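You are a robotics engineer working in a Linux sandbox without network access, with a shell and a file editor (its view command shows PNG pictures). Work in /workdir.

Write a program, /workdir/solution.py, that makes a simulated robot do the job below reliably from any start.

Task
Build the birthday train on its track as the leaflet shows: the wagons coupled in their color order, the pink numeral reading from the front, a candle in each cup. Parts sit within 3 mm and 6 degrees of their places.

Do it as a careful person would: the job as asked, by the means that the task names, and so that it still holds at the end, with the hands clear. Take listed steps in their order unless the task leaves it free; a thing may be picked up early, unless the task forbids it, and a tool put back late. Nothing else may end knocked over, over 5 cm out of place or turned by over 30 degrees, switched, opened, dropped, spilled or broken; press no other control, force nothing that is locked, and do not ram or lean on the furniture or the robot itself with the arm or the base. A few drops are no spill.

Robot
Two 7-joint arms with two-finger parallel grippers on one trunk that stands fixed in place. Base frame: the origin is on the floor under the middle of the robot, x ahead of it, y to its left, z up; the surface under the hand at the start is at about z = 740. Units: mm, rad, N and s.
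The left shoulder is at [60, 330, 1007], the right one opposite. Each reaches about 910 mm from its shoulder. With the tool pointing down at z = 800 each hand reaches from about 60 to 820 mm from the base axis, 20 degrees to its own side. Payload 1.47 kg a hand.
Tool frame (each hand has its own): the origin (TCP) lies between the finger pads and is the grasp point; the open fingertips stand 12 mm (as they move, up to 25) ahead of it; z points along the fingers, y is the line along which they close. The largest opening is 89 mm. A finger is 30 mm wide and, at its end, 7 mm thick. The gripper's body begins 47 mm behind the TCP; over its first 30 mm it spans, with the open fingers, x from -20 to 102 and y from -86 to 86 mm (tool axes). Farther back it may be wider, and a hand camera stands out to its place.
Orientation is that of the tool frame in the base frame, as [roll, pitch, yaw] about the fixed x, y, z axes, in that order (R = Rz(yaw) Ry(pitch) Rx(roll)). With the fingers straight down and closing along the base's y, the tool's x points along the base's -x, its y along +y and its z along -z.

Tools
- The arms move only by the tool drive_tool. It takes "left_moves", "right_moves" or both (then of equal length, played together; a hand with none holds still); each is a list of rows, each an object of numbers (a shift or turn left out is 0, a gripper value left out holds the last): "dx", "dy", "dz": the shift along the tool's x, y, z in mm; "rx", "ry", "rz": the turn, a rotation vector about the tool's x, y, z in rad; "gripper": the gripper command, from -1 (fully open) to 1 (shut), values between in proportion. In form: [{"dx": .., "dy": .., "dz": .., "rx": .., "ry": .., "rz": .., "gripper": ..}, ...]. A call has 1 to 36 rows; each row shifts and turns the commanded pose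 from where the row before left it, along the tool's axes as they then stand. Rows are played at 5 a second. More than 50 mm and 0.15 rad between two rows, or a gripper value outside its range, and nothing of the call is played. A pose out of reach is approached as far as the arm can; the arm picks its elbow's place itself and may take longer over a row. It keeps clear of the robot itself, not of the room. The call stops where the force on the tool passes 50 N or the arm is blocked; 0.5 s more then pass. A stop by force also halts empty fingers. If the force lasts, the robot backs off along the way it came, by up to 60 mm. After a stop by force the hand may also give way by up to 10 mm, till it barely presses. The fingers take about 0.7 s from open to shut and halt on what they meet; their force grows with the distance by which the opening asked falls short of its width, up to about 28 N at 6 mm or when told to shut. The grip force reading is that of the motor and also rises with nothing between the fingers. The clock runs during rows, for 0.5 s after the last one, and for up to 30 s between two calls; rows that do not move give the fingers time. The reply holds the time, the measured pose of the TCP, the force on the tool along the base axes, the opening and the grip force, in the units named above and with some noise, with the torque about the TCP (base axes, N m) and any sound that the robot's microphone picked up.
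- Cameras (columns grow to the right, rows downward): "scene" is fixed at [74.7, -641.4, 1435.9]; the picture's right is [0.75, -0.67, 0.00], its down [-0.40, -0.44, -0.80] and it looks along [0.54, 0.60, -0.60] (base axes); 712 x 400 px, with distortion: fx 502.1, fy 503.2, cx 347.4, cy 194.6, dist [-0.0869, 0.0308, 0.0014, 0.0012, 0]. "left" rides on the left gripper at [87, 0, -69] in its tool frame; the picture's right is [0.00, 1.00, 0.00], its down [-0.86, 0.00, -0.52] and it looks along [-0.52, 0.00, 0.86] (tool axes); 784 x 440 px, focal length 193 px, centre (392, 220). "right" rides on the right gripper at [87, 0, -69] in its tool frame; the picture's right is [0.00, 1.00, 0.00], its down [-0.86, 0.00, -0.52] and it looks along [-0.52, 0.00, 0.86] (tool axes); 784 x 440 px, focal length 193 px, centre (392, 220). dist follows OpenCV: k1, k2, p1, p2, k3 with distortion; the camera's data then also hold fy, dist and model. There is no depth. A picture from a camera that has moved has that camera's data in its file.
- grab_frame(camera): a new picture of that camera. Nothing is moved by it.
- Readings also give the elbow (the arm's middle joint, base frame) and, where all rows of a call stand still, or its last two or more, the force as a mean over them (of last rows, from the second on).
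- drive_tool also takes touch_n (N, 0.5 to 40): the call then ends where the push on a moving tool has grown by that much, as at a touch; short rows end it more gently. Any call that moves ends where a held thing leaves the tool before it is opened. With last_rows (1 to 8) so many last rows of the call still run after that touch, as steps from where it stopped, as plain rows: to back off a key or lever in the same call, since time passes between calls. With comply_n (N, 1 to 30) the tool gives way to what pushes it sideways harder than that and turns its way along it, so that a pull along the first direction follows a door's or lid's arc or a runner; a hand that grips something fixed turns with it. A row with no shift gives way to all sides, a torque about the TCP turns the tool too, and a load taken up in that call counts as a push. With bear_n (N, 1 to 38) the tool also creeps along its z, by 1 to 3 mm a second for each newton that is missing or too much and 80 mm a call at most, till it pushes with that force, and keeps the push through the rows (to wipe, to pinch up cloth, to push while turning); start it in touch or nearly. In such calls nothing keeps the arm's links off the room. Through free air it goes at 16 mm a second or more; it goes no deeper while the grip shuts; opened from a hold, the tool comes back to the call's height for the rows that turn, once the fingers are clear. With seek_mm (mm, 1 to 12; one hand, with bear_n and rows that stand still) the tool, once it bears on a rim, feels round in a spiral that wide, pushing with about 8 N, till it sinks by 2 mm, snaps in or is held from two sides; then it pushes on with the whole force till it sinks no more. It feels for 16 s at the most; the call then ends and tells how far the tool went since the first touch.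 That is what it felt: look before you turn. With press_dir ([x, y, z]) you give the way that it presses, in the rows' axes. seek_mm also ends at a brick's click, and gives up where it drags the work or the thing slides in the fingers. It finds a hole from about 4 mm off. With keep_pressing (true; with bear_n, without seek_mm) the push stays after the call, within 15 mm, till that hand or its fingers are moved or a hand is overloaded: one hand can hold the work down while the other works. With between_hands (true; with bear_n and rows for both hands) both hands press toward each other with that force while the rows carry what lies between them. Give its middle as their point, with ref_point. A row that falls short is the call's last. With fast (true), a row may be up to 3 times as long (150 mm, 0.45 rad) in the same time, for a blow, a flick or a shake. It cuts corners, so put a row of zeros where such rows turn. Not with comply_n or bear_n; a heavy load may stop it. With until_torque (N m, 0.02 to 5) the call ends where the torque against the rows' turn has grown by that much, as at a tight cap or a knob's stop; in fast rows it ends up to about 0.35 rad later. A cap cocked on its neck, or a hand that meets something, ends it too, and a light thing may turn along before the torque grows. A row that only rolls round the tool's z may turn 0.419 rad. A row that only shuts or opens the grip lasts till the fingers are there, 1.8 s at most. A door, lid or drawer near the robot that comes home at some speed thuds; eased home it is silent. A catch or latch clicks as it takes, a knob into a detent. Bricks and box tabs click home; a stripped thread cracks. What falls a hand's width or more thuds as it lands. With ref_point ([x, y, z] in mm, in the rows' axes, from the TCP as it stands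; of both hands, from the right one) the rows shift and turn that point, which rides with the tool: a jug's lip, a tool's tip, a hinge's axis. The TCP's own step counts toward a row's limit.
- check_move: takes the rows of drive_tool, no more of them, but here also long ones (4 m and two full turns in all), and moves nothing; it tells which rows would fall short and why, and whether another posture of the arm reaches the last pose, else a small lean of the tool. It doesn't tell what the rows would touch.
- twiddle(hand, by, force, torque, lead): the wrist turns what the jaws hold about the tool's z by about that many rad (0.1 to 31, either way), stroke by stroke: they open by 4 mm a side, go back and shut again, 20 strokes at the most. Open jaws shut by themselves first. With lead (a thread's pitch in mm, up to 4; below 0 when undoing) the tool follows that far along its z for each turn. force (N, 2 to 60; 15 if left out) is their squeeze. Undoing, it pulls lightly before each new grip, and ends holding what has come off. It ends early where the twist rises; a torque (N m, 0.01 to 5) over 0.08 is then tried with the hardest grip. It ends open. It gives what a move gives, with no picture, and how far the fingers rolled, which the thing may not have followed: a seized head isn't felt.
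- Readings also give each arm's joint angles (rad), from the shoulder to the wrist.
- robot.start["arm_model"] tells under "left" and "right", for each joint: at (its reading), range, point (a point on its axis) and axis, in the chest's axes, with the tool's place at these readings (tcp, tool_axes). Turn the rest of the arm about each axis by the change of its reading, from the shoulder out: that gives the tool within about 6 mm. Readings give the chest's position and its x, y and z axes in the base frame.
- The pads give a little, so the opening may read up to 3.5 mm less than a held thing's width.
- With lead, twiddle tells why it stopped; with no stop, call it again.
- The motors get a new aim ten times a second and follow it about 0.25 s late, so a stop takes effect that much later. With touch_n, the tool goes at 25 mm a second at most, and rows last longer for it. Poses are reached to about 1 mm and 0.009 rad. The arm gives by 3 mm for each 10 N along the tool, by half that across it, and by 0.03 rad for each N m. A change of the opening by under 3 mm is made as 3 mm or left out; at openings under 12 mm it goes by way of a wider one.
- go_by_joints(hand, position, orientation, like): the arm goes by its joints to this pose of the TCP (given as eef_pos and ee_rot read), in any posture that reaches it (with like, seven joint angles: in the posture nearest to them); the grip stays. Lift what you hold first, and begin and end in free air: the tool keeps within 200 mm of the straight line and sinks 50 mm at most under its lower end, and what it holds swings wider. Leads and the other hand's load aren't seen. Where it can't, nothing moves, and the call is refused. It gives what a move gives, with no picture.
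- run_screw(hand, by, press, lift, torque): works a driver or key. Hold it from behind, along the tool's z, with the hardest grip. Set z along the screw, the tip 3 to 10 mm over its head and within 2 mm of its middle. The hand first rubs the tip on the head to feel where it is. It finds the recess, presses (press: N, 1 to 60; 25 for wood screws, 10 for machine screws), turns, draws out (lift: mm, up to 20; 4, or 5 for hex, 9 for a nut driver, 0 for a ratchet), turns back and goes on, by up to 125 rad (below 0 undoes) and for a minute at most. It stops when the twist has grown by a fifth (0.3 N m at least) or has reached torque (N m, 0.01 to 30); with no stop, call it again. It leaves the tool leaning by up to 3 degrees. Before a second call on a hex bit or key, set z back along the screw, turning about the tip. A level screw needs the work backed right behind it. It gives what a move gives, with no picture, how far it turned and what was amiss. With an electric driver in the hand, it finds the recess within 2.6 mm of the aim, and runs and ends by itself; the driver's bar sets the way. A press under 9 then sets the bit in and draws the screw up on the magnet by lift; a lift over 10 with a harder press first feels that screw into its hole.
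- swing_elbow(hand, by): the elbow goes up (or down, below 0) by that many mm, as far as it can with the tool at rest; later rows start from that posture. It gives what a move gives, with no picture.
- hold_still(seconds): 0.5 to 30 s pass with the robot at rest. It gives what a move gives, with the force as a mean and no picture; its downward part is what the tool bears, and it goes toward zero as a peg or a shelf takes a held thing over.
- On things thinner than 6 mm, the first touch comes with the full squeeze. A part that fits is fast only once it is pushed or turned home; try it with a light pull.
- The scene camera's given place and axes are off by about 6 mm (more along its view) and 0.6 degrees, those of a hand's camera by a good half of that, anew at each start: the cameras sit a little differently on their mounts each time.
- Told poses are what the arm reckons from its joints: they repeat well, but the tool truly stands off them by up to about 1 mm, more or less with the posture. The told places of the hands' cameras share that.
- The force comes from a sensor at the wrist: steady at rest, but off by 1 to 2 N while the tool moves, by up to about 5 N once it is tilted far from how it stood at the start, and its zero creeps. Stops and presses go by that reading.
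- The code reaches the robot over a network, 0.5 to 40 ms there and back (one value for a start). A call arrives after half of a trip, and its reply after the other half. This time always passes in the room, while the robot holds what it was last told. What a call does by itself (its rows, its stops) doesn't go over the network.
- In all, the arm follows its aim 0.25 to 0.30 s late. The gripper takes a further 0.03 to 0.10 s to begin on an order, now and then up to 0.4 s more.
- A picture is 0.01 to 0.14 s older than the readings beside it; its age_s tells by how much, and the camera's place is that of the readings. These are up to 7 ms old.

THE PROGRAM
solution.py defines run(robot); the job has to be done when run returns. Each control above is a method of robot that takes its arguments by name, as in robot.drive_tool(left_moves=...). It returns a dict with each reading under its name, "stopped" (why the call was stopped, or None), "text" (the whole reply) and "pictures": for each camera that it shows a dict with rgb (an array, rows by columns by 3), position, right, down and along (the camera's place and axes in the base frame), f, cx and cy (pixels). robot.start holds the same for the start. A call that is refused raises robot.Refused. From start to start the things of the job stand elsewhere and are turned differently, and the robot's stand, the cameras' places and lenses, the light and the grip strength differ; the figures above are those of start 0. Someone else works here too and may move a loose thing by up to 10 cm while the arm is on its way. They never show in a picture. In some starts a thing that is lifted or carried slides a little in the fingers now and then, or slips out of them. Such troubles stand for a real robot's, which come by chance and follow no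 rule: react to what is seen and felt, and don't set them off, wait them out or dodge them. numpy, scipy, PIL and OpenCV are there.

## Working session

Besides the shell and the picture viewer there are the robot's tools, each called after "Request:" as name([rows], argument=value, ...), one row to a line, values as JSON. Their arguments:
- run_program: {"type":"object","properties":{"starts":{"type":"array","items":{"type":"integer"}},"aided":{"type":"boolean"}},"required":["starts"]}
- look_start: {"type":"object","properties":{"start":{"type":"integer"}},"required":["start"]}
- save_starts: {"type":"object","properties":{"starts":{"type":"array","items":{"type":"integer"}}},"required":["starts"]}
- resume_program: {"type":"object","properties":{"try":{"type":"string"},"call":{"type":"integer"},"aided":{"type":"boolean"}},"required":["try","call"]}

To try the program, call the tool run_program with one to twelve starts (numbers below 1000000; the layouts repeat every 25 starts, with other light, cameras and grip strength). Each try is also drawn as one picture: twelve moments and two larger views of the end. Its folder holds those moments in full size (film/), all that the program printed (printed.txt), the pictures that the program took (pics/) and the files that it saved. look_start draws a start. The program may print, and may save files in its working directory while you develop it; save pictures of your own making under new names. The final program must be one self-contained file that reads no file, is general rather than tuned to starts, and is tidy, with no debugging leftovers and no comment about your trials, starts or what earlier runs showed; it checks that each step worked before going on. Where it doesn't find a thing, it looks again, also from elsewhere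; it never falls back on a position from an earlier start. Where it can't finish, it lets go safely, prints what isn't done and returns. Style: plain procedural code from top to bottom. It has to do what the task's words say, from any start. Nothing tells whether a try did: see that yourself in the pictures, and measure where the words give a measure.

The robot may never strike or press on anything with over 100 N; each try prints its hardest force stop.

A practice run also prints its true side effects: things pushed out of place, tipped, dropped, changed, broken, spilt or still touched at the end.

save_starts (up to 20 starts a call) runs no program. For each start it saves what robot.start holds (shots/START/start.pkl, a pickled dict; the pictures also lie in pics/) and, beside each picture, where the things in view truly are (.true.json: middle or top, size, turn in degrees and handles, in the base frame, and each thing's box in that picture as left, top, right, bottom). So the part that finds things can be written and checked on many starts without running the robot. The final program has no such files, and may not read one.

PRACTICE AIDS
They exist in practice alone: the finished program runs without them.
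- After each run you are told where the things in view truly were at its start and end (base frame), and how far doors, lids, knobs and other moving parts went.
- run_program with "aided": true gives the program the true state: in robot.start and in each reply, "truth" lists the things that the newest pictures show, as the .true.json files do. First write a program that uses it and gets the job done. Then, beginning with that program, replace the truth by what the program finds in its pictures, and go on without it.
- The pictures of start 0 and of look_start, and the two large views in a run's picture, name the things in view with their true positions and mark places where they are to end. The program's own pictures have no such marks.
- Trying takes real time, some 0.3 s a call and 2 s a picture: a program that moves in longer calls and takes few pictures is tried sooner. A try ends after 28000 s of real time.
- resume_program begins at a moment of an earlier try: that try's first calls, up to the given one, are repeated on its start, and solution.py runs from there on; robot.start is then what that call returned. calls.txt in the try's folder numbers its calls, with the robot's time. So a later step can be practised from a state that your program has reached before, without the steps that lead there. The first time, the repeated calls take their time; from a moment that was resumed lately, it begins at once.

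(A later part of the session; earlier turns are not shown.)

Request:
run_program(starts=[87,101,103,104,106,107,109,110,111,113,116,122], aided=true)

```text
start 87: the program ran to its end; ended at 804 s after 492 calls; force stops 0; side effects: none; picture: runs/026_start87/film.png
truly, at the start (base frame, mm): train track middle [585.0, 50.0, 768.0], turned -90.0 degrees; engine boiler middle [393.0, 305.0, 767.0], turned -137.0 degrees; smoke stack middle [664.0, 459.0, 755.0], turned 157.0 degrees; engine cab middle [465.0, 107.0, 763.0], turned 72.0 degrees; purple wagon middle [692.0, 206.0, 755.0], turned -66.0 degrees; blue wagon middle [777.0, 393.0, 755.0], turned -67.0 degrees; orange wagon middle [800.0, 183.0, 755.0], turned -100.0 degrees; number four middle [765.0, -82.0, 772.0], turned -176.0 degrees; candle cup middle [710.0, -41.0, 750.0], turned -76.0 degrees; birthday candle middle [755.0, -194.0, 781.0], turned -97.0 degrees; candle cup middle [705.0, -113.0, 750.0], turned -112.0 degrees; birthday candle middle [749.0, -244.0, 781.0], turned -97.0 degrees; candle cup middle [565.0, -296.0, 750.0], turned -69.0 degrees; birthday candle middle [743.0, -293.0, 781.0], turned -97.0 degrees; candle cup middle [661.0, -307.0, 750.0], turned -57.0 degrees; birthday candle middle [737.0, -343.0, 781.0], turned -97.0 degrees
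truly, at the end (base frame, mm): train track middle [585.0, 50.0, 768.0], turned -90.0 degrees; engine boiler middle [585.0, 236.0, 801.0], turned -90.0 degrees; smoke stack middle [585.0, 248.0, 832.0], turned -86.0 degrees; engine cab middle [585.0, 182.0, 805.0], turned 90.0 degrees; purple wagon middle [585.0, 100.0, 767.0], turned -90.0 degrees; blue wagon middle [585.0, -1.0, 767.0], turned -91.0 degrees; orange wagon middle [585.0, -104.0, 767.0], turned -89.0 degrees; number four middle [585.0, 100.0, 806.0], turned -90.0 degrees; candle cup middle [585.0, 20.0, 784.0], turned 68.0 degrees; birthday candle middle [586.0, 20.0, 814.0], turned -61.0 degrees; candle cup middle [584.0, -24.0, 784.0], turned 157.0 degrees; birthday candle middle [585.0, -23.0, 814.0], turned 43.0 degrees; candle cup middle [585.0, -82.0, 784.0], turned -156.0 degrees; birthday candle middle [584.0, -82.0, 814.0], turned 151.0 degrees; candle cup middle [586.0, -126.0, 784.0], turned -22.0 degrees; birthday candle middle [585.0, -126.0, 814.0], turned 106.0 degrees
smoke stack: it slipped out of the fingers
smoke stack: it does not go in
The train is built.
clock 804 real 1058

start 101: the program ran to its end; ended at 501 s after 312 calls; force stops 0; side effects: none; picture: runs/026_start101/film.png
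truly, at the start (base frame, mm): train track middle [504.0, -24.0, 768.0], turned -95.0 degrees; engine boiler middle [637.0, 501.0, 767.0], turned 90.0 degrees; smoke stack middle [412.0, 180.0, 755.0], turned 172.0 degrees; engine cab middle [609.0, 383.0, 763.0], turned 104.0 degrees; purple wagon middle [628.0, 188.0, 755.0], turned 71.0 degrees; blue wagon middle [714.0, 330.0, 755.0], turned -96.0 degrees; orange wagon middle [747.0, 161.0, 755.0], turned -88.0 degrees; number four middle [541.0, -374.0, 772.0], turned 15.0 degrees; candle cup middle [636.0, -124.0, 750.0], turned 106.0 degrees; birthday candle middle [751.0, -74.0, 781.0], turned -101.0 degrees; candle cup middle [591.0, -239.0, 750.0], turned 86.0 degrees; birthday candle middle [742.0, -123.0, 781.0], turned -101.0 degrees; candle cup middle [641.0, -254.0, 750.0], turned 113.0 degrees; birthday candle middle [732.0, -172.0, 781.0], turned -101.0 degrees; candle cup middle [706.0, -287.0, 750.0], turned -53.0 degrees; birthday candle middle [723.0, -221.0, 781.0], turned -101.0 degrees
truly, at the end (base frame, mm): train track middle [504.0, -24.0, 768.0], turned -95.0 degrees; engine boiler middle [520.0, 161.0, 801.0], turned -95.0 degrees; smoke stack middle [522.0, 174.0, 832.0], turned 153.0 degrees; engine cab middle [516.0, 107.0, 805.0], turned 85.0 degrees; purple wagon middle [509.0, 27.0, 767.0], turned -95.0 degrees; blue wagon middle [500.0, -75.0, 767.0], turned -95.0 degrees; orange wagon middle [492.0, -177.0, 767.0], turned -95.0 degrees; number four middle [509.0, 26.0, 806.0], turned -96.0 degrees; candle cup middle [502.0, -55.0, 784.0], turned -36.0 degrees; birthday candle middle [491.0, -201.0, 814.0], turned -35.0 degrees; candle cup middle [498.0, -98.0, 784.0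], turned -40.0 degrees; birthday candle middle [502.0, -54.0, 814.0], turned -52.0 degrees; candle cup middle [494.0, -156.0, 784.0], turned 62.0 degrees; birthday candle middle [498.0, -98.0, 814.0], turned -65.0 degrees; candle cup middle [491.0, -200.0, 784.0], turned -86.0 degrees; birthday candle middle [494.0, -156.0, 814.0], turned 130.0 degrees
The train is built.
clock 501 real 723

start 103: the program ran to its end; ended at 551 s after 329 calls; force stops 0; side effects: none; picture: runs/026_start103/film.png
truly, at the start (base frame, mm): train track middle [535.0, 0.0, 768.0], turned -90.0 degrees; engine boiler middle [421.0, -14.0, 767.0], turned -159.0 degrees; smoke stack middle [702.0, 394.0, 755.0], turned -114.0 degrees; engine cab middle [592.0, 479.0, 763.0], turned 26.0 degrees; purple wagon middle [639.0, 109.0, 755.0], turned -72.0 degrees; blue wagon middle [610.0, 360.0, 755.0], turned -66.0 degrees; orange wagon middle [744.0, 113.0, 755.0], turned -100.0 degrees; number four middle [377.0, -260.0, 772.0], turned -25.0 degrees; candle cup middle [651.0, -51.0, 750.0], turned -68.0 degrees; birthday candle middle [751.0, -129.0, 781.0], turned -100.0 degrees; candle cup middle [669.0, -193.0, 750.0], turned 69.0 degrees; birthday candle middle [742.0, -178.0, 781.0], turned -100.0 degrees; candle cup middle [644.0, -309.0, 750.0], turned -88.0 degrees; birthday candle middle [733.0, -228.0, 781.0], turned -100.0 degrees; candle cup middle [601.0, -305.0, 750.0], turned 166.0 degrees; birthday candle middle [724.0, -277.0, 781.0], turned -100.0 degrees
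truly, at the end (base frame, mm): train track middle [535.0, 0.0, 768.0], turned -90.0 degrees; engine boiler middle [534.0, 186.0, 801.0], turned -90.0 degrees; smoke stack middle [535.0, 199.0, 832.0], turned 79.0 degrees; engine cab middle [535.0, 132.0, 805.0], turned 1.0 degrees; purple wagon middle [535.0, 50.0, 767.0], turned -90.0 degrees; blue wagon middle [535.0, -51.0, 767.0], turned -90.0 degrees; orange wagon middle [535.0, -152.0, 767.0], turned -90.0 degrees; number four middle [535.0, 50.0, 806.0], turned -90.0 degrees; candle cup middle [535.0, -30.0, 784.0], turned -143.0 degrees; birthday candle middle [535.0, -30.0, 814.0], turned 0.0 degrees; candle cup middle [535.0, -74.0, 784.0], turned -157.0 degrees; birthday candle middle [535.0, -74.0, 814.0], turned 30.0 degrees; candle cup middle [535.0, -174.0, 784.0], turned -66.0 degrees; birthday candle middle [535.0, -131.0, 814.0], turned -75.0 degrees; candle cup middle [535.0, -131.0, 784.0], turned -43.0 degrees; birthday candle middle [534.0, -174.0, 814.0], turned 120.0 degrees
boiler: it is no longer there
The train is built.
clock 551 real 733

start 104: the program ran to its end; ended at 537 s after 326 calls; force stops 0; side effects: none; picture: runs/026_start104/film.png
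truly, at the start (base frame, mm): train track middle [524.0, 103.0, 768.0], turned -99.0 degrees; engine boiler middle [662.0, 487.0, 767.0], turned 5.0 degrees; smoke stack middle [469.0, 392.0, 755.0], turned 39.0 degrees; engine cab middle [624.0, 388.0, 763.0], turned -32.0 degrees; purple wagon middle [647.0, 145.0, 755.0], turned -94.0 degrees; blue wagon middle [705.0, 327.0, 755.0], turned -98.0 degrees; orange wagon middle [736.0, 179.0, 755.0], turned -90.0 degrees; number four middle [684.0, -231.0, 772.0], turned -90.0 degrees; candle cup middle [752.0, -111.0, 750.0], turned -55.0 degrees; birthday candle middle [743.0, -204.0, 781.0], turned -95.0 degrees; candle cup middle [651.0, -142.0, 750.0], turned -109.0 degrees; birthday candle middle [739.0, -254.0, 781.0], turned -95.0 degrees; candle cup middle [516.0, -285.0, 750.0], turned -76.0 degrees; birthday candle middle [735.0, -304.0, 781.0], turned -95.0 degrees; candle cup middle [495.0, -354.0, 750.0], turned -67.0 degrees; birthday candle middle [731.0, -354.0, 781.0], turned -95.0 degrees
truly, at the end (base frame, mm): train track middle [524.0, 103.0, 768.0], turned -99.0 degrees; engine boiler middle [552.0, 287.0, 801.0], turned -99.0 degrees; smoke stack middle [554.0, 299.0, 832.0], turned -44.0 degrees; engine cab middle [544.0, 234.0, 805.0], turned 171.0 degrees; purple wagon middle [532.0, 153.0, 767.0], turned -99.0 degrees; blue wagon middle [516.0, 52.0, 767.0], turned -99.0 degrees; orange wagon middle [500.0, -49.0, 767.0], turned -99.0 degrees; number four middle [531.0, 153.0, 806.0], turned -99.0 degrees; candle cup middle [513.0, 29.0, 784.0], turned -33.0 degrees; birthday candle middle [520.0, 74.0, 814.0], turned -67.0 degrees; candle cup middle [520.0, 73.0, 784.0], turned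 165.0 degrees; birthday candle middle [513.0, 29.0, 814.0], turned 66.0 degrees; candle cup middle [504.0, -28.0, 784.0], turned -106.0 degrees; birthday candle middle [505.0, -27.0, 814.0], turned -143.0 degrees; candle cup middle [496.0, -71.0, 784.0], turned -47.0 degrees; birthday candle middle [496.0, -71.0, 814.0], turned 65.0 degrees
cab: it is no longer there
The train is built.
clock 537 real 763

start 106: the program ran to its end; ended at 666 s after 382 calls; force stops 0; side effects: none; picture: runs/026_start106/film.png
truly, at the start (base frame, mm): train track middle [540.0, 2.0, 768.0], turned -91.0 degrees; engine boiler middle [512.0, 300.0, 767.0], turned -116.0 degrees; smoke stack middle [336.0, 222.0, 755.0], turned -44.0 degrees; engine cab middle [633.0, 21.0, 763.0], turned 43.0 degrees; purple wagon middle [655.0, 158.0, 755.0], turned -99.0 degrees; blue wagon middle [788.0, 347.0, 755.0], turned 47.0 degrees; orange wagon middle [741.0, 167.0, 755.0], turned -95.0 degrees; number four middle [376.0, -129.0, 772.0], turned 173.0 degrees; candle cup middle [662.0, -85.0, 750.0], turned -127.0 degrees; birthday candle middle [717.0, -203.0, 781.0], turned -86.0 degrees; candle cup middle [664.0, -228.0, 750.0], turned 54.0 degrees; birthday candle middle [721.0, -252.0, 781.0], turned -86.0 degrees; candle cup middle [550.0, -322.0, 750.0], turned -111.0 degrees; birthday candle middle [724.0, -302.0, 781.0], turned -86.0 degrees; candle cup middle [561.0, -402.0, 750.0], turned -52.0 degrees; birthday candle middle [728.0, -352.0, 781.0], turned -86.0 degrees
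truly, at the end (base frame, mm): train track middle [540.0, 2.0, 768.0], turned -91.0 degrees; engine boiler middle [543.0, 188.0, 801.0], turned -91.0 degrees; smoke stack middle [544.0, 201.0, 832.0], turned -136.0 degrees; engine cab middle [542.0, 134.0, 805.0], turned -91.0 degrees; purple wagon middle [541.0, 51.0, 767.0], turned -91.0 degrees; blue wagon middle [539.0, -50.0, 767.0], turned -91.0 degrees; orange wagon middle [538.0, -152.0, 767.0], turned -91.0 degrees; number four middle [541.0, 51.0, 806.0], turned -91.0 degrees; candle cup middle [539.0, -28.0, 784.0], turned 23.0 degrees; birthday candle middle [539.0, -28.0, 814.0], turned -91.0 degrees; candle cup middle [539.0, -72.0, 784.0], turned -12.0 degrees; birthday candle middle [538.0, -72.0, 814.0], turned 105.0 degrees; candle cup middle [538.0, -131.0, 784.0], turned 82.0 degrees; birthday candle middle [538.0, -131.0, 814.0], turned -37.0 degrees; candle cup middle [537.0, -174.0, 784.0], turned -173.0 degrees; birthday candle middle [537.0, -174.0, 814.0], turned 164.0 degrees
cup 1: it slipped out of the fingers
The train is built.
clock 666 real 843

start 107: the program ran to its end; ended at 556 s after 341 calls; force stops 0; side effects: none; picture: runs/026_start107/film.png
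truly, at the start (base frame, mm): train track middle [488.0, -34.0, 768.0], turned -97.0 degrees; engine boiler middle [585.0, 240.0, 767.0], turned 179.0 degrees; smoke stack middle [761.0, 261.0, 755.0], turned 91.0 degrees; engine cab middle [700.0, 322.0, 763.0], turned 77.0 degrees; purple wagon middle [633.0, 96.0, 755.0], turned -105.0 degrees; blue wagon middle [733.0, 421.0, 755.0], turned 18.0 degrees; orange wagon middle [752.0, 144.0, 755.0], turned -95.0 degrees; number four middle [618.0, -385.0, 772.0], turned 83.0 degrees; candle cup middle [583.0, -126.0, 750.0], turned -98.0 degrees; birthday candle middle [704.0, -129.0, 781.0], turned -99.0 degrees; candle cup middle [602.0, -252.0, 750.0], turned -102.0 degrees; birthday candle middle [696.0, -179.0, 781.0], turned -99.0 degrees; candle cup middle [560.0, -332.0, 750.0], turned -64.0 degrees; birthday candle middle [689.0, -228.0, 781.0], turned -99.0 degrees; candle cup middle [720.0, -356.0, 750.0], turned 119.0 degrees; birthday candle middle [681.0, -278.0, 781.0], turned -99.0 degrees
truly, at the end (base frame, mm): train track middle [488.0, -34.0, 768.0], turned -97.0 degrees; engine boiler middle [509.0, 152.0, 801.0], turned -97.0 degrees; smoke stack middle [511.0, 165.0, 832.0], turned 129.0 degrees; engine cab middle [503.0, 98.0, 805.0], turned -97.0 degrees; purple wagon middle [493.0, 17.0, 767.0], turned -96.0 degrees; blue wagon middle [482.0, -85.0, 767.0], turned -97.0 degrees; orange wagon middle [470.0, -185.0, 767.0], turned -97.0 degrees; number four middle [493.0, 16.0, 806.0], turned -97.0 degrees; candle cup middle [484.0, -63.0, 784.0], turned -134.0 degrees; birthday candle middle [484.0, -63.0, 814.0], turned 84.0 degrees; candle cup middle [479.0, -106.0, 784.0],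 turned 107.0 degrees; birthday candle middle [479.0, -106.0, 814.0], turned -97.0 degrees; candle cup middle [473.0, -163.0, 784.0], turned -176.0 degrees; birthday candle middle [473.0, -163.0, 814.0], turned -97.0 degrees; candle cup middle [467.0, -207.0, 784.0], turned -97.0 degrees; birthday candle middle [467.0, -207.0, 814.0], turned 68.0 degrees
blue wagon: it slipped out of the fingers
The train is built.
clock 556 real 761

start 109: the program ran to its end; ended at 542 s after 318 calls; force stops 0; side effects: none; picture: runs/026_start109/film.png
truly, at the start (base frame, mm): train track middle [539.0, -4.0, 768.0], turned -94.0 degrees; engine boiler middle [429.0, 178.0, 767.0], turned -113.0 degrees; smoke stack middle [411.0, 360.0, 755.0], turned -22.0 degrees; engine cab middle [791.0, 306.0, 763.0], turned -178.0 degrees; purple wagon middle [658.0, 200.0, 755.0], turned -89.0 degrees; blue wagon middle [670.0, 326.0, 755.0], turned -161.0 degrees; orange wagon middle [736.0, 171.0, 755.0], turned -97.0 degrees; number four middle [875.0, -350.0, 772.0], turned -64.0 degrees; candle cup middle [628.0, -60.0, 750.0], turned -117.0 degrees; birthday candle middle [748.0, -119.0, 781.0], turned -107.0 degrees; candle cup middle [630.0, -213.0, 750.0], turned 104.0 degrees; birthday candle middle [733.0, -167.0, 781.0], turned -107.0 degrees; candle cup middle [618.0, -272.0, 750.0], turned -30.0 degrees; birthday candle middle [719.0, -215.0, 781.0], turned -107.0 degrees; candle cup middle [633.0, -394.0, 750.0], turned 1.0 degrees; birthday candle middle [704.0, -263.0, 781.0], turned -107.0 degrees
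truly, at the end (base frame, mm): train track middle [539.0, -4.0, 768.0], turned -94.0 degrees; engine boiler middle [551.0, 182.0, 801.0], turned -94.0 degrees; smoke stack middle [553.0, 195.0, 832.0], turned -170.0 degrees; engine cab middle [548.0, 128.0, 805.0], turned -94.0 degrees; purple wagon middle [543.0, 46.0, 767.0], turned -94.0 degrees; blue wagon middle [536.0, -56.0, 767.0], turned -94.0 degrees; orange wagon middle [528.0, -158.0, 767.0], turned -94.0 degrees; number four middle [542.0, 45.0, 806.0], turned -94.0 degrees; candle cup middle [538.0, -36.0, 784.0], turned 18.0 degrees; birthday candle middle [537.0, -36.0, 814.0], turned -65.0 degrees; candle cup middle [534.0, -79.0, 784.0], turned -70.0 degrees; birthday candle middle [534.0, -78.0, 814.0], turned -94.0 degrees; candle cup middle [529.0, -136.0, 784.0], turned 116.0 degrees; birthday candle middle [529.0, -135.0, 814.0], turned -109.0 degrees; candle cup middle [526.0, -180.0, 784.0], turned -116.0 degrees; birthday candle middle [526.0, -180.0, 814.0], turned 56.0 degrees
purple wagon: it is no longer there
The train is built.
clock 542 real 747

start 110: the program ran to its end; ended at 551 s after 324 calls; force stops 0; side effects: none; picture: runs/026_start110/film.png
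truly, at the start (base frame, mm): train track middle [507.0, 33.0, 768.0], turned -89.0 degrees; engine boiler middle [669.0, 74.0, 767.0], turned 132.0 degrees; smoke stack middle [336.0, 225.0, 755.0], turned 114.0 degrees; engine cab middle [441.0, 424.0, 763.0], turned -147.0 degrees; purple wagon middle [639.0, 237.0, 755.0], turned -138.0 degrees; blue wagon middle [683.0, 389.0, 755.0], turned 98.0 degrees; orange wagon middle [743.0, 196.0, 755.0], turned 89.0 degrees; number four middle [375.0, -57.0, 772.0], turned 11.0 degrees; candle cup middle [717.0, -86.0, 750.0], turned -102.0 degrees; birthday candle middle [770.0, -169.0, 781.0], turned -115.0 degrees; candle cup middle [661.0, -101.0, 750.0], turned -63.0 degrees; birthday candle middle [749.0, -214.0, 781.0], turned -115.0 degrees; candle cup middle [630.0, -208.0, 750.0], turned 24.0 degrees; birthday candle middle [728.0, -260.0, 781.0], turned -115.0 degrees; candle cup middle [564.0, -269.0, 750.0], turned -29.0 degrees; birthday candle middle [707.0, -305.0, 781.0], turned -115.0 degrees
truly, at the end (base frame, mm): train track middle [507.0, 33.0, 768.0], turned -89.0 degrees; engine boiler middle [505.0, 219.0, 801.0], turned -89.0 degrees; smoke stack middle [504.0, 231.0, 832.0], turned 23.0 degrees; engine cab middle [505.0, 165.0, 805.0], turned -179.0 degrees; purple wagon middle [506.0, 84.0, 767.0], turned -89.0 degrees; blue wagon middle [508.0, -19.0, 767.0], turned -89.0 degrees; orange wagon middle [509.0, -119.0, 767.0], turned -90.0 degrees; number four middle [506.0, 83.0, 806.0], turned -89.0 degrees; candle cup middle [509.0, -142.0, 784.0], turned 51.0 degrees; birthday candle middle [508.0, 4.0, 814.0], turned 167.0 degrees; candle cup middle [508.0, 3.0, 784.0], turned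 -92.0 degrees; birthday candle middle [508.0, -41.0, 814.0], turned 16.0 degrees; candle cup middle [508.0, -41.0, 784.0], turned -141.0 degrees; birthday candle middle [509.0, -98.0, 814.0], turned 46.0 degrees; candle cup middle [509.0, -98.0, 784.0], turned -133.0 degrees; birthday candle middle [509.0, -141.0, 814.0], turned -149.0 degrees
purple wagon: the fingers met something on the way down
The train is built.
clock 551 real 773

start 111: the program ran to its end; ended at 540 s after 338 calls; force stops 0; side effects: none; picture: runs/026_start111/film.png
truly, at the start (base frame, mm): train track middle [525.0, 69.0, 768.0], turned -90.0 degrees; engine boiler middle [366.0, 183.0, 767.0], turned 71.0 degrees; smoke stack middle [502.0, 432.0, 755.0], turned -58.0 degrees; engine cab middle [729.0, 274.0, 763.0], turned 162.0 degrees; purple wagon middle [650.0, 222.0, 755.0], turned -81.0 degrees; blue wagon middle [662.0, 346.0, 755.0], turned 1.0 degrees; orange wagon middle [744.0, 159.0, 755.0], turned -84.0 degrees; number four middle [861.0, -297.0, 772.0], turned 95.0 degrees; candle cup middle [622.0, -42.0, 750.0], turned -63.0 degrees; birthday candle middle [730.0, -35.0, 781.0], turned -85.0 degrees; candle cup middle [671.0, -158.0, 750.0], turned -99.0 degrees; birthday candle middle [734.0, -85.0, 781.0], turned -85.0 degrees; candle cup middle [688.0, -264.0, 750.0], turned 21.0 degrees; birthday candle middle [738.0, -135.0, 781.0], turned -85.0 degrees; candle cup middle [530.0, -231.0, 750.0], turned -100.0 degrees; birthday candle middle [742.0, -185.0, 781.0], turned -85.0 degrees
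truly, at the end (base frame, mm): train track middle [525.0, 69.0, 768.0], turned -90.0 degrees; engine boiler middle [525.0, 256.0, 801.0], turned -90.0 degrees; smoke stack middle [526.0, 269.0, 832.0], turned -163.0 degrees; engine cab middle [525.0, 201.0, 805.0], turned 90.0 degrees; purple wagon middle [525.0, 120.0, 767.0], turned -90.0 degrees; blue wagon middle [526.0, 18.0, 767.0], turned -90.0 degrees; orange wagon middle [526.0, -83.0, 767.0], turned -90.0 degrees; number four middle [526.0, 119.0, 806.0], turned -90.0 degrees; candle cup middle [525.0, 40.0, 784.0], turned -77.0 degrees; birthday candle middle [525.0, 39.0, 814.0], turned 1.0 degrees; candle cup middle [526.0, -4.0, 784.0], turned 35.0 degrees; birthday candle middle [526.0, -4.0, 814.0], turned 15.0 degrees; candle cup middle [526.0, -107.0, 784.0], turned 51.0 degrees; birthday candle middle [527.0, -62.0, 814.0], turned 30.0 degrees; candle cup middle [526.0, -62.0, 784.0], turned -128.0 degrees; birthday candle middle [526.0, -107.0, 814.0], turned 16.0 degrees
The train is built.
clock 540 real 734

start 113: the program ran to its end; ended at 512 s after 313 calls; force stops 0; side effects: none; picture: runs/026_start113/film.png
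truly, at the start (base frame, mm): train track middle [535.0, 0.0, 768.0], turned -90.0 degrees; engine boiler middle [506.0, 298.0, 767.0], turned -178.0 degrees; smoke stack middle [665.0, 351.0, 755.0], turned 151.0 degrees; engine cab middle [431.0, 35.0, 763.0], turned -85.0 degrees; purple wagon middle [702.0, 178.0, 755.0], turned -92.0 degrees; blue wagon middle [807.0, 306.0, 755.0], turned -94.0 degrees; orange wagon middle [713.0, 39.0, 755.0], turned -127.0 degrees; number four middle [632.0, -66.0, 772.0], turned -167.0 degrees; candle cup middle [747.0, -77.0, 750.0], turned -63.0 degrees; birthday candle middle [715.0, -205.0, 781.0], turned -79.0 degrees; candle cup middle [650.0, -231.0, 750.0], turned -107.0 degrees; birthday candle middle [725.0, -254.0, 781.0], turned -79.0 degrees; candle cup middle [603.0, -309.0, 750.0], turned -59.0 degrees; birthday candle middle [734.0, -304.0, 781.0], turned -79.0 degrees; candle cup middle [522.0, -366.0, 750.0], turned -83.0 degrees; birthday candle middle [743.0, -353.0, 781.0], turned -79.0 degrees
truly, at the end (base frame, mm): train track middle [535.0, 0.0, 768.0], turned -90.0 degrees; engine boiler middle [535.0, 186.0, 801.0], turned -90.0 degrees; smoke stack middle [536.0, 198.0, 832.0], turned -59.0 degrees; engine cab middle [535.0, 132.0, 805.0], turned -90.0 degrees; purple wagon middle [535.0, 50.0, 767.0], turned -90.0 degrees; blue wagon middle [535.0, -52.0, 767.0], turned -90.0 degrees; orange wagon middle [535.0, -154.0, 767.0], turned -90.0 degrees; number four middle [535.0, 50.0, 806.0], turned -90.0 degrees; candle cup middle [536.0, -31.0, 784.0], turned -122.0 degrees; birthday candle middle [535.0, -32.0, 814.0], turned -29.0 degrees; candle cup middle [535.0, -75.0, 784.0],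 turned 20.0 degrees; birthday candle middle [536.0, -74.0, 814.0], turned -75.0 degrees; candle cup middle [535.0, -133.0, 784.0], turned -113.0 degrees; birthday candle middle [534.0, -133.0, 814.0], turned 105.0 degrees; candle cup middle [535.0, -176.0, 784.0], turned -127.0 degrees; birthday candle middle [535.0, -175.0, 814.0], turned 135.0 degrees
The train is built.
clock 512 real 731

start 116: the program ran to its end; ended at 549 s after 340 calls; force stops 0; side effects: none; picture: runs/026_start116/film.png
truly, at the start (base frame, mm): train track middle [551.0, -82.0, 768.0], turned -92.0 degrees; engine boiler middle [330.0, 15.0, 767.0], turned 153.0 degrees; smoke stack middle [302.0, 241.0, 755.0], turned 175.0 degrees; engine cab middle [711.0, -108.0, 763.0], turned -13.0 degrees; purple wagon middle [648.0, 83.0, 755.0], turned -89.0 degrees; blue wagon middle [656.0, 272.0, 755.0], turned -85.0 degrees; orange wagon middle [738.0, 123.0, 755.0], turned -94.0 degrees; number four middle [837.0, -366.0, 772.0], turned 168.0 degrees; candle cup middle [736.0, -209.0, 750.0], turned -120.0 degrees; birthday candle middle [703.0, -278.0, 781.0], turned -84.0 degrees; candle cup middle [633.0, -317.0, 750.0], turned -134.0 degrees; birthday candle middle [709.0, -327.0, 781.0], turned -84.0 degrees; candle cup middle [579.0, -388.0, 750.0], turned -126.0 degrees; birthday candle middle [714.0, -377.0, 781.0], turned -84.0 degrees; candle cup middle [610.0, -506.0, 750.0], turned 134.0 degrees; birthday candle middle [720.0, -427.0, 781.0], turned -84.0 degrees
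truly, at the end (base frame, mm): train track middle [551.0, -82.0, 768.0], turned -92.0 degrees; engine boiler middle [557.0, 104.0, 801.0], turned -92.0 degrees; smoke stack middle [557.0, 117.0, 832.0], turned 158.0 degrees; engine cab middle [555.0, 50.0, 805.0], turned 88.0 degrees; purple wagon middle [552.0, -32.0, 767.0], turned -92.0 degrees; blue wagon middle [549.0, -134.0, 767.0], turned -92.0 degrees; orange wagon middle [547.0, -235.0, 767.0], turned -92.0 degrees; number four middle [552.0, -33.0, 806.0], turned -91.0 degrees; candle cup middle [550.0, -113.0, 784.0], turned 67.0 degrees; birthday candle middle [550.0, -113.0, 814.0], turned -107.0 degrees; candle cup middle [548.0, -156.0, 784.0], turned -107.0 degrees; birthday candle middle [547.0, -156.0, 814.0], turned -166.0 degrees; candle cup middle [547.0, -214.0, 784.0], turned 141.0 degrees; birthday candle middle [547.0, -213.0, 814.0], turned 179.0 degrees; candle cup middle [546.0, -257.0, 784.0], turned 21.0 degrees; birthday candle middle [545.0, -257.0, 814.0], turned 163.0 degrees
The train is built.
clock 549 real 777

start 122: the program ran to its end; ended at 544 s after 330 calls; force stops 0; side effects: none; picture: runs/026_start122/film.png
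truly, at the start (base frame, mm): train track middle [529.0, -29.0, 768.0], turned -84.0 degrees; engine boiler middle [709.0, 38.0, 767.0], turned 73.0 degrees; smoke stack middle [639.0, 503.0, 755.0], turned -45.0 degrees; engine cab middle [528.0, 284.0, 763.0], turned 57.0 degrees; purple wagon middle [674.0, 163.0, 755.0], turned -87.0 degrees; blue wagon middle [675.0, 343.0, 755.0], turned -93.0 degrees; orange wagon middle [758.0, 198.0, 755.0], turned -97.0 degrees; number four middle [561.0, -397.0, 772.0], turned -32.0 degrees; candle cup middle [701.0, -97.0, 750.0], turned -53.0 degrees; birthday candle middle [675.0, -226.0, 781.0], turned -89.0 degrees; candle cup middle [725.0, -151.0, 750.0], turned -57.0 degrees; birthday candle middle [676.0, -276.0, 781.0], turned -89.0 degrees; candle cup middle [567.0, -297.0, 750.0], turned -95.0 degrees; birthday candle middle [677.0, -326.0, 781.0], turned -89.0 degrees; candle cup middle [601.0, -349.0, 750.0], turned 116.0 degrees; birthday candle middle [678.0, -376.0, 781.0], turned -89.0 degrees
truly, at the end (base frame, mm): train track middle [529.0, -29.0, 768.0], turned -84.0 degrees; engine boiler middle [510.0, 157.0, 801.0], turned -84.0 degrees; smoke stack middle [508.0, 169.0, 832.0], turned -39.0 degrees; engine cab middle [515.0, 103.0, 805.0], turned 95.0 degrees; purple wagon middle [524.0, 23.0, 767.0], turned -84.0 degrees; blue wagon middle [534.0, -79.0, 767.0], turned -84.0 degrees; orange wagon middle [544.0, -180.0, 767.0], turned -84.0 degrees; number four middle [524.0, 22.0, 806.0], turned -84.0 degrees; candle cup middle [533.0, -58.0, 784.0], turned 164.0 degrees; birthday candle middle [533.0, -58.0, 814.0], turned 65.0 degrees; candle cup middle [537.0, -102.0, 784.0], turned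 85.0 degrees; birthday candle middle [536.0, -102.0, 814.0], turned 96.0 degrees; candle cup middle [542.0, -159.0, 784.0], turned -135.0 degrees; birthday candle middle [542.0, -158.0, 814.0], turned -69.0 degrees; candle cup middle [546.0, -203.0, 784.0], turned 92.0 degrees; birthday candle middle [546.0, -202.0, 814.0], turned 80.0 degrees
The train is built.
clock 544 real 757
```

```bash
cd /workdir && OMP_NUM_THREADS=1 python3 endstat.py 026 && grep -H -E "SETBACK|stray|true_up" runs/026_*/trace.txt | cut -c1-160
```

```text
026_start101 yaw -94.9/-95 15 worst birthday candle 3 [1.5 2.2]
026_start103 yaw -90.0/-90 15 worst birthday candle 3 [-2.  -1.1]
026_start104 yaw -98.9/-99 15 worst birthday candle 2 [-0.6  1.4]
026_start106 yaw -91.1/-91 15 worst purple wagon 0 [2.2 0.1]
026_start107 yaw -96.7/-97 15 worst candle cup 2 [-2.1  0.1]
026_start109 yaw -93.9/-94 15 worst candle cup 0 [2.  1.2]
026_start110 yaw -89.2/-89 15 worst birthday candle 3 [-2.  -0.4]
026_start111 yaw -89.8/-90 15 worst smoke stack 0 [-0.7  1.8]
026_start113 yaw -90.1/-90 15 worst birthday candle 0 [2. 0.]
026_start116 yaw -91.7/-92 15 worst birthday candle 1 [ 0.1 -1.8]
026_start122 yaw -84.1/-84 15 worst birthday candle 2 [-2.3 -0.3]
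026_start87 yaw -89.9/-90 15 worst smoke stack 0 [1.3 0.2]
birthday candle 0 12 mean [0.16 0.22] sd [0.98 0.5 ] max 2.1
birthday candle 1 12 mean [-0.23 -0.08] sd [0.62 0.73] max 1.8
birthday candle 2 12 mean [-0.6   0.11] sd [1.02 0.89] max 2.4
birthday candle 3 12 mean [-0.63 -0.25] sd [1.12 0.87] max 2.6
blue wagon 0 12 mean [0.66 0.1 ] sd [0.57 0.32] max 1.4
candle cup 0 12 mean [0.24 0.32] sd [0.85 0.58] max 2.3
candle cup 1 12 mean [0.02 0.01] sd [0.73 0.54] max 1.5
candle cup 2 12 mean [-0.26  0.12] sd [0.96 0.56] max 2.1
candle cup 3 12 mean [-0.47 -0.02] sd [0.82 0.84] max 2.1
engine boiler 0 12 mean [-0.29 -0.12] sd [0.46 0.58] max 1.4
engine cab 0 12 mean [-0.17 -0.04] sd [0.35 0.4 ] max 1.0
number four 0 12 mean [ 0.06 -0.04] sd [0.62 0.57] max 1.3
orange wagon 0 12 mean [0.25 0.09] sd [0.97 0.51] max 1.7
purple wagon 0 12 mean [0.66 0.03] sd [0.81 0.43] max 2.2
smoke stack 0 12 mean [0.37 0.25] sd [0.73 0.7 ] max 2.0
runs/026_start101/trace.txt:  492.4   stray 0.0 [0.0s]
runs/026_start101/trace.txt:  492.4   stray 0.3 [0.0s]
runs/026_start103/trace.txt:   64.0 !!!!! SETBACK it is no longer there
runs/026_start103/trace.txt:  542.5   stray 0.5 [0.0s]
runs/026_start103/trace.txt:  542.5   stray -1.0 [0.0s]
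runs/026_start104/trace.txt:  107.7 !!!!! SETBACK it is no longer there
runs/026_start104/trace.txt:  524.3   stray 0.2 [0.0s]
runs/026_start104/trace.txt:  524.3   stray 0.8 [0.0s]
runs/026_start106/trace.txt:  272.2 !!!!! SETBACK it slipped out of the fingers
runs/026_start106/trace.txt:  657.4   stray 1.0 [0.0s]
runs/026_start106/trace.txt:  657.4   stray 0.3 [0.0s]
runs/026_start107/trace.txt:  187.0 !!!!! SETBACK it slipped out of the fingers
runs/026_start107/trace.txt:  546.8   stray -0.2 [0.0s]
runs/026_start107/trace.txt:  546.8   stray -1.4 [0.0s]
runs/026_start109/trace.txt:  134.3 !!!!! SETBACK it is no longer there
runs/026_start109/trace.txt:  532.9   stray 1.8 [0.0s]
runs/026_start109/trace.txt:  532.9   stray 0.6 [0.0s]
runs/026_start110/trace.txt:  151.6 !!!!! SETBACK the fingers met something on the way down
runs/026_start110/trace.txt:  542.2   stray 0.0 [0.0s]
runs/026_start110/trace.txt:  542.2   stray -1.7 [0.0s]
runs/026_start111/trace.txt:  530.5   stray -0.0 [0.0s]
runs/026_start111/trace.txt:  530.5   stray -0.5 [0.0s]
runs/026_start113/trace.txt:  503.8   stray 1.7 [0.0s]
runs/026_start113/trace.txt:  503.8   stray 1.8 [0.0s]
runs/026_start116/trace.txt:  541.4   stray 1.4 [0.0s]
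runs/026_start116/trace.txt:  541.4   stray 0.4 [0.0s]
runs/026_start122/trace.txt:  535.8   stray 1.5 [0.0s]
runs/026_start122/trace.txt:  535.8   stray 0.2 [0.0s]
runs/026_start87/trace.txt:  161.8 !!!!! SETBACK it slipped out of the fingers
runs/026_start87/trace.txt:  300.0 !!!!! SETBACK it does not go in
runs/026_start87/trace.txt:  721.8   stray 2.5 [0.0s]
runs/026_start87/trace.txt:  721.8 true_up 
runs/026_start87/trace.txt:  738.9   stray 2.0 [0.0s]
runs/026_start87/trace.txt:  794.9   stray -0.3 [0.0s]
runs/026_start87/trace.txt:  794.9   stray 1.4 [0.0s]
```

```bash
cd /workdir && grep -n -E "=====|SETBACK|height_left|plan_transfer|search|^ +[0-9.]+ +0\.[0-9]+ \(" runs/026_start87/trace.txt | sed -n '/smoke stack/,/purple wagon/p' | cut -c1-210 | head -120
```

```text
250:  143.2 work_on ========== smoke stack
251:  143.2   plan_transfer stack left final=True w25.0 take(665.2 458.8 783.3 | y60.3 p-0.0 r-180.0) give(584.7 249.5 860.6 | y-88.6 p0.0 r180.0) [0.2s]
271:  161.8 !!!!! SETBACK it slipped out of the fingers
274:  163.4 work_on ========== smoke stack
296:  179.7     search54 stack v[21, 22, 23] [1.9s]
297:  179.7         0.81 (624.4 347.1 745.3 | y145.6 p80.2 r-7.5) TRUE err(-0.3 0.1 -3.0) yaw 69.0
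298:  179.7         0.28 (786.1 344.6 770.9 | y-179.4 p2.1 r175.5) TRUE err(175.6 -8.2 4.3) yaw 69.0
299:  179.7         0.28 (748.0 380.3 739.9 | y0.3 p-0.0 r0.0) TRUE err(137.0 26.3 4.6) yaw 69.0
300:  179.7         0.25 (781.5 198.8 747.7 | y-136.3 p84.7 r0.0) TRUE err(159.3 -166.0 -1.9) yaw 69.0
301:  179.7     search55 stack v[21, 22, 23] [8.7s]
302:  179.7         0.78 (624.6 347.7 743.3 | y76.8 p46.7 r-73.1) TRUE err(-0.2 0.3 -4.6) yaw 69.0
306:  179.7 work_on ========== smoke stack
307:  179.7   plan_transfer stack left final=True w25.0 take(592.0 363.5 770.7 | y-26.7 p-45.3 r180.0) give(585.5 229.4 855.8 | y-88.3 p35.0 r180.0) [0.1s]
344:  213.9   height_left 10.1 [0.0s]
345:  213.9   height_left 10.1 [0.0s]
346:  213.9   height_left 10.1 [0.0s]
347:  213.9   height_left 10.1 [0.0s]
352:  217.6   height_left 10.1 [0.0s]
353:  217.6   height_left 10.1 [0.0s]
354:  217.6   height_left 10.1 [0.0s]
355:  217.6   height_left 10.1 [0.0s]
360:  221.0   height_left 9.9 [0.0s]
361:  221.0   height_left 9.9 [0.0s]
362:  221.0   height_left 9.9 [0.0s]
363:  221.0   height_left 9.9 [0.0s]
368:  224.7   height_left 10.2 [0.0s]
369:  224.7   height_left 10.2 [0.0s]
370:  224.7   height_left 10.2 [0.0s]
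371:  224.7   height_left 10.2 [0.0s]
376:  228.2   height_left 10.1 [0.0s]
377:  228.2   height_left 10.1 [0.0s]
378:  228.2   height_left 10.1 [0.0s]
379:  228.2   height_left 10.1 [0.0s]
384:  231.8   height_left 10.2 [0.0s]
385:  231.8   height_left 10.2 [0.0s]
386:  231.8   height_left 10.2 [0.0s]
387:  231.8   height_left 10.2 [0.0s]
400:  236.5   height_left 10.1 [0.0s]
401:  236.5   height_left 10.1 [0.0s]
402:  236.5   height_left 10.1 [0.0s]
403:  236.5   height_left 10.1 [0.0s]
408:  239.9   height_left 10.1 [0.0s]
409:  239.9   height_left 10.1 [0.0s]
410:  239.9   height_left 10.1 [0.0s]
411:  239.9   height_left 10.1 [0.0s]
416:  243.5   height_left 10.0 [0.0s]
417:  243.5   height_left 10.0 [0.0s]
418:  243.5   height_left 10.0 [0.0s]
419:  243.5   height_left 10.0 [0.0s]
424:  246.9   height_left 9.8 [0.0s]
425:  246.9   height_left 9.8 [0.0s]
426:  246.9   height_left 9.8 [0.0s]
427:  246.9   height_left 9.8 [0.0s]
432:  250.5   height_left 10.0 [0.0s]
433:  250.5   height_left 10.0 [0.0s]
434:  250.5   height_left 10.0 [0.0s]
435:  250.5   height_left 10.0 [0.0s]
440:  254.1   height_left 9.9 [0.0s]
441:  254.1   height_left 9.9 [0.0s]
442:  254.1   height_left 9.9 [0.0s]
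443:  254.1   height_left 9.9 [0.0s]
456:  258.9   height_left 10.1 [0.0s]
457:  258.9   height_left 10.1 [0.0s]
458:  258.9   height_left 10.1 [0.0s]
459:  258.9   height_left 10.1 [0.0s]
464:  262.5   height_left 10.3 [0.0s]
465:  262.5   height_left 10.3 [0.0s]
466:  262.5   height_left 10.3 [0.0s]
467:  262.5   height_left 10.3 [0.0s]
472:  265.9   height_left 10.0 [0.0s]
473:  265.9   height_left 10.0 [0.0s]
474:  265.9   height_left 10.0 [0.0s]
475:  265.9   height_left 10.0 [0.0s]
480:  269.4   height_left 10.0 [0.0s]
481:  269.4   height_left 10.0 [0.0s]
482:  269.4   height_left 10.0 [0.0s]
483:  269.4   height_left 10.0 [0.0s]
488:  273.1   height_left 10.2 [0.0s]
489:  273.1   height_left 10.2 [0.0s]
490:  273.1   height_left 10.2 [0.0s]
491:  273.1   height_left 10.2 [0.0s]
496:  276.6   height_left 10.1 [0.0s]
497:  276.6   height_left 10.1 [0.0s]
498:  276.6   height_left 10.1 [0.0s]
499:  276.6   height_left 10.1 [0.0s]
512:  281.2   height_left 10.2 [0.0s]
513:  281.2   height_left 10.2 [0.0s]
514:  281.2   height_left 10.2 [0.0s]
515:  281.2   height_left 10.2 [0.0s]
520:  284.7   height_left 10.1 [0.0s]
521:  284.7   height_left 10.1 [0.0s]
522:  284.7   height_left 10.1 [0.0s]
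523:  284.7   height_left 10.1 [0.0s]
528:  288.1   height_left 10.1 [0.0s]
529:  288.1   height_left 10.1 [0.0s]
530:  288.1   height_left 10.1 [0.0s]
531:  288.1   height_left 10.1 [0.0s]
536:  291.8   height_left 10.1 [0.0s]
537:  291.8   height_left 10.1 [0.0s]
538:  291.8   height_left 10.1 [0.0s]
539:  291.8   height_left 10.1 [0.0s]
544:  295.3   height_left 10.0 [0.0s]
545:  295.3   height_left 10.0 [0.0s]
546:  295.3   height_left 10.0 [0.0s]
547:  295.3   height_left 10.0 [0.0s]
552:  299.0   height_left 9.9 [0.0s]
553:  299.0   height_left 9.9 [0.0s]
554:  299.0   height_left 9.9 [0.0s]
555:  299.0   height_left 9.9 [0.0s]
557:  300.0 !!!!! SETBACK it does not go in
575:  315.6 work_on ========== smoke stack
592:  330.8     search94 stack v[32, 33, 34] [0.7s]
593:  330.8         0.79 (419.7 315.2 738.9 | y1.9 p0.0 r-0.0) TRUE err(-0.3 0.2 -0.4) yaw 21.0
594:  330.8     search95 stack v[32, 33, 34] [5.0s]
595:  330.8         0.52 (415.4 315.3 771.0 | y-114.0 p-1.9 r175.7) TRUE err(-5.8 0.3 0.4) yaw 21.0
596:  330.8 work_on ========== smoke stack
597:  330.8   plan_transfer stack left final=True w25.0 take(419.7 315.2 782.5 | y16.9 p0.0 r-180.0) give(586.0 248.8 858.9 | y-89.9 p0.0 r180.0) [0.1s]
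634:  358.0   height_left 7.9 [0.0s]
635:  358.0   height_left 7.9 [0.0s]
638:  360.2   height_left -1.9 [0.0s]
```

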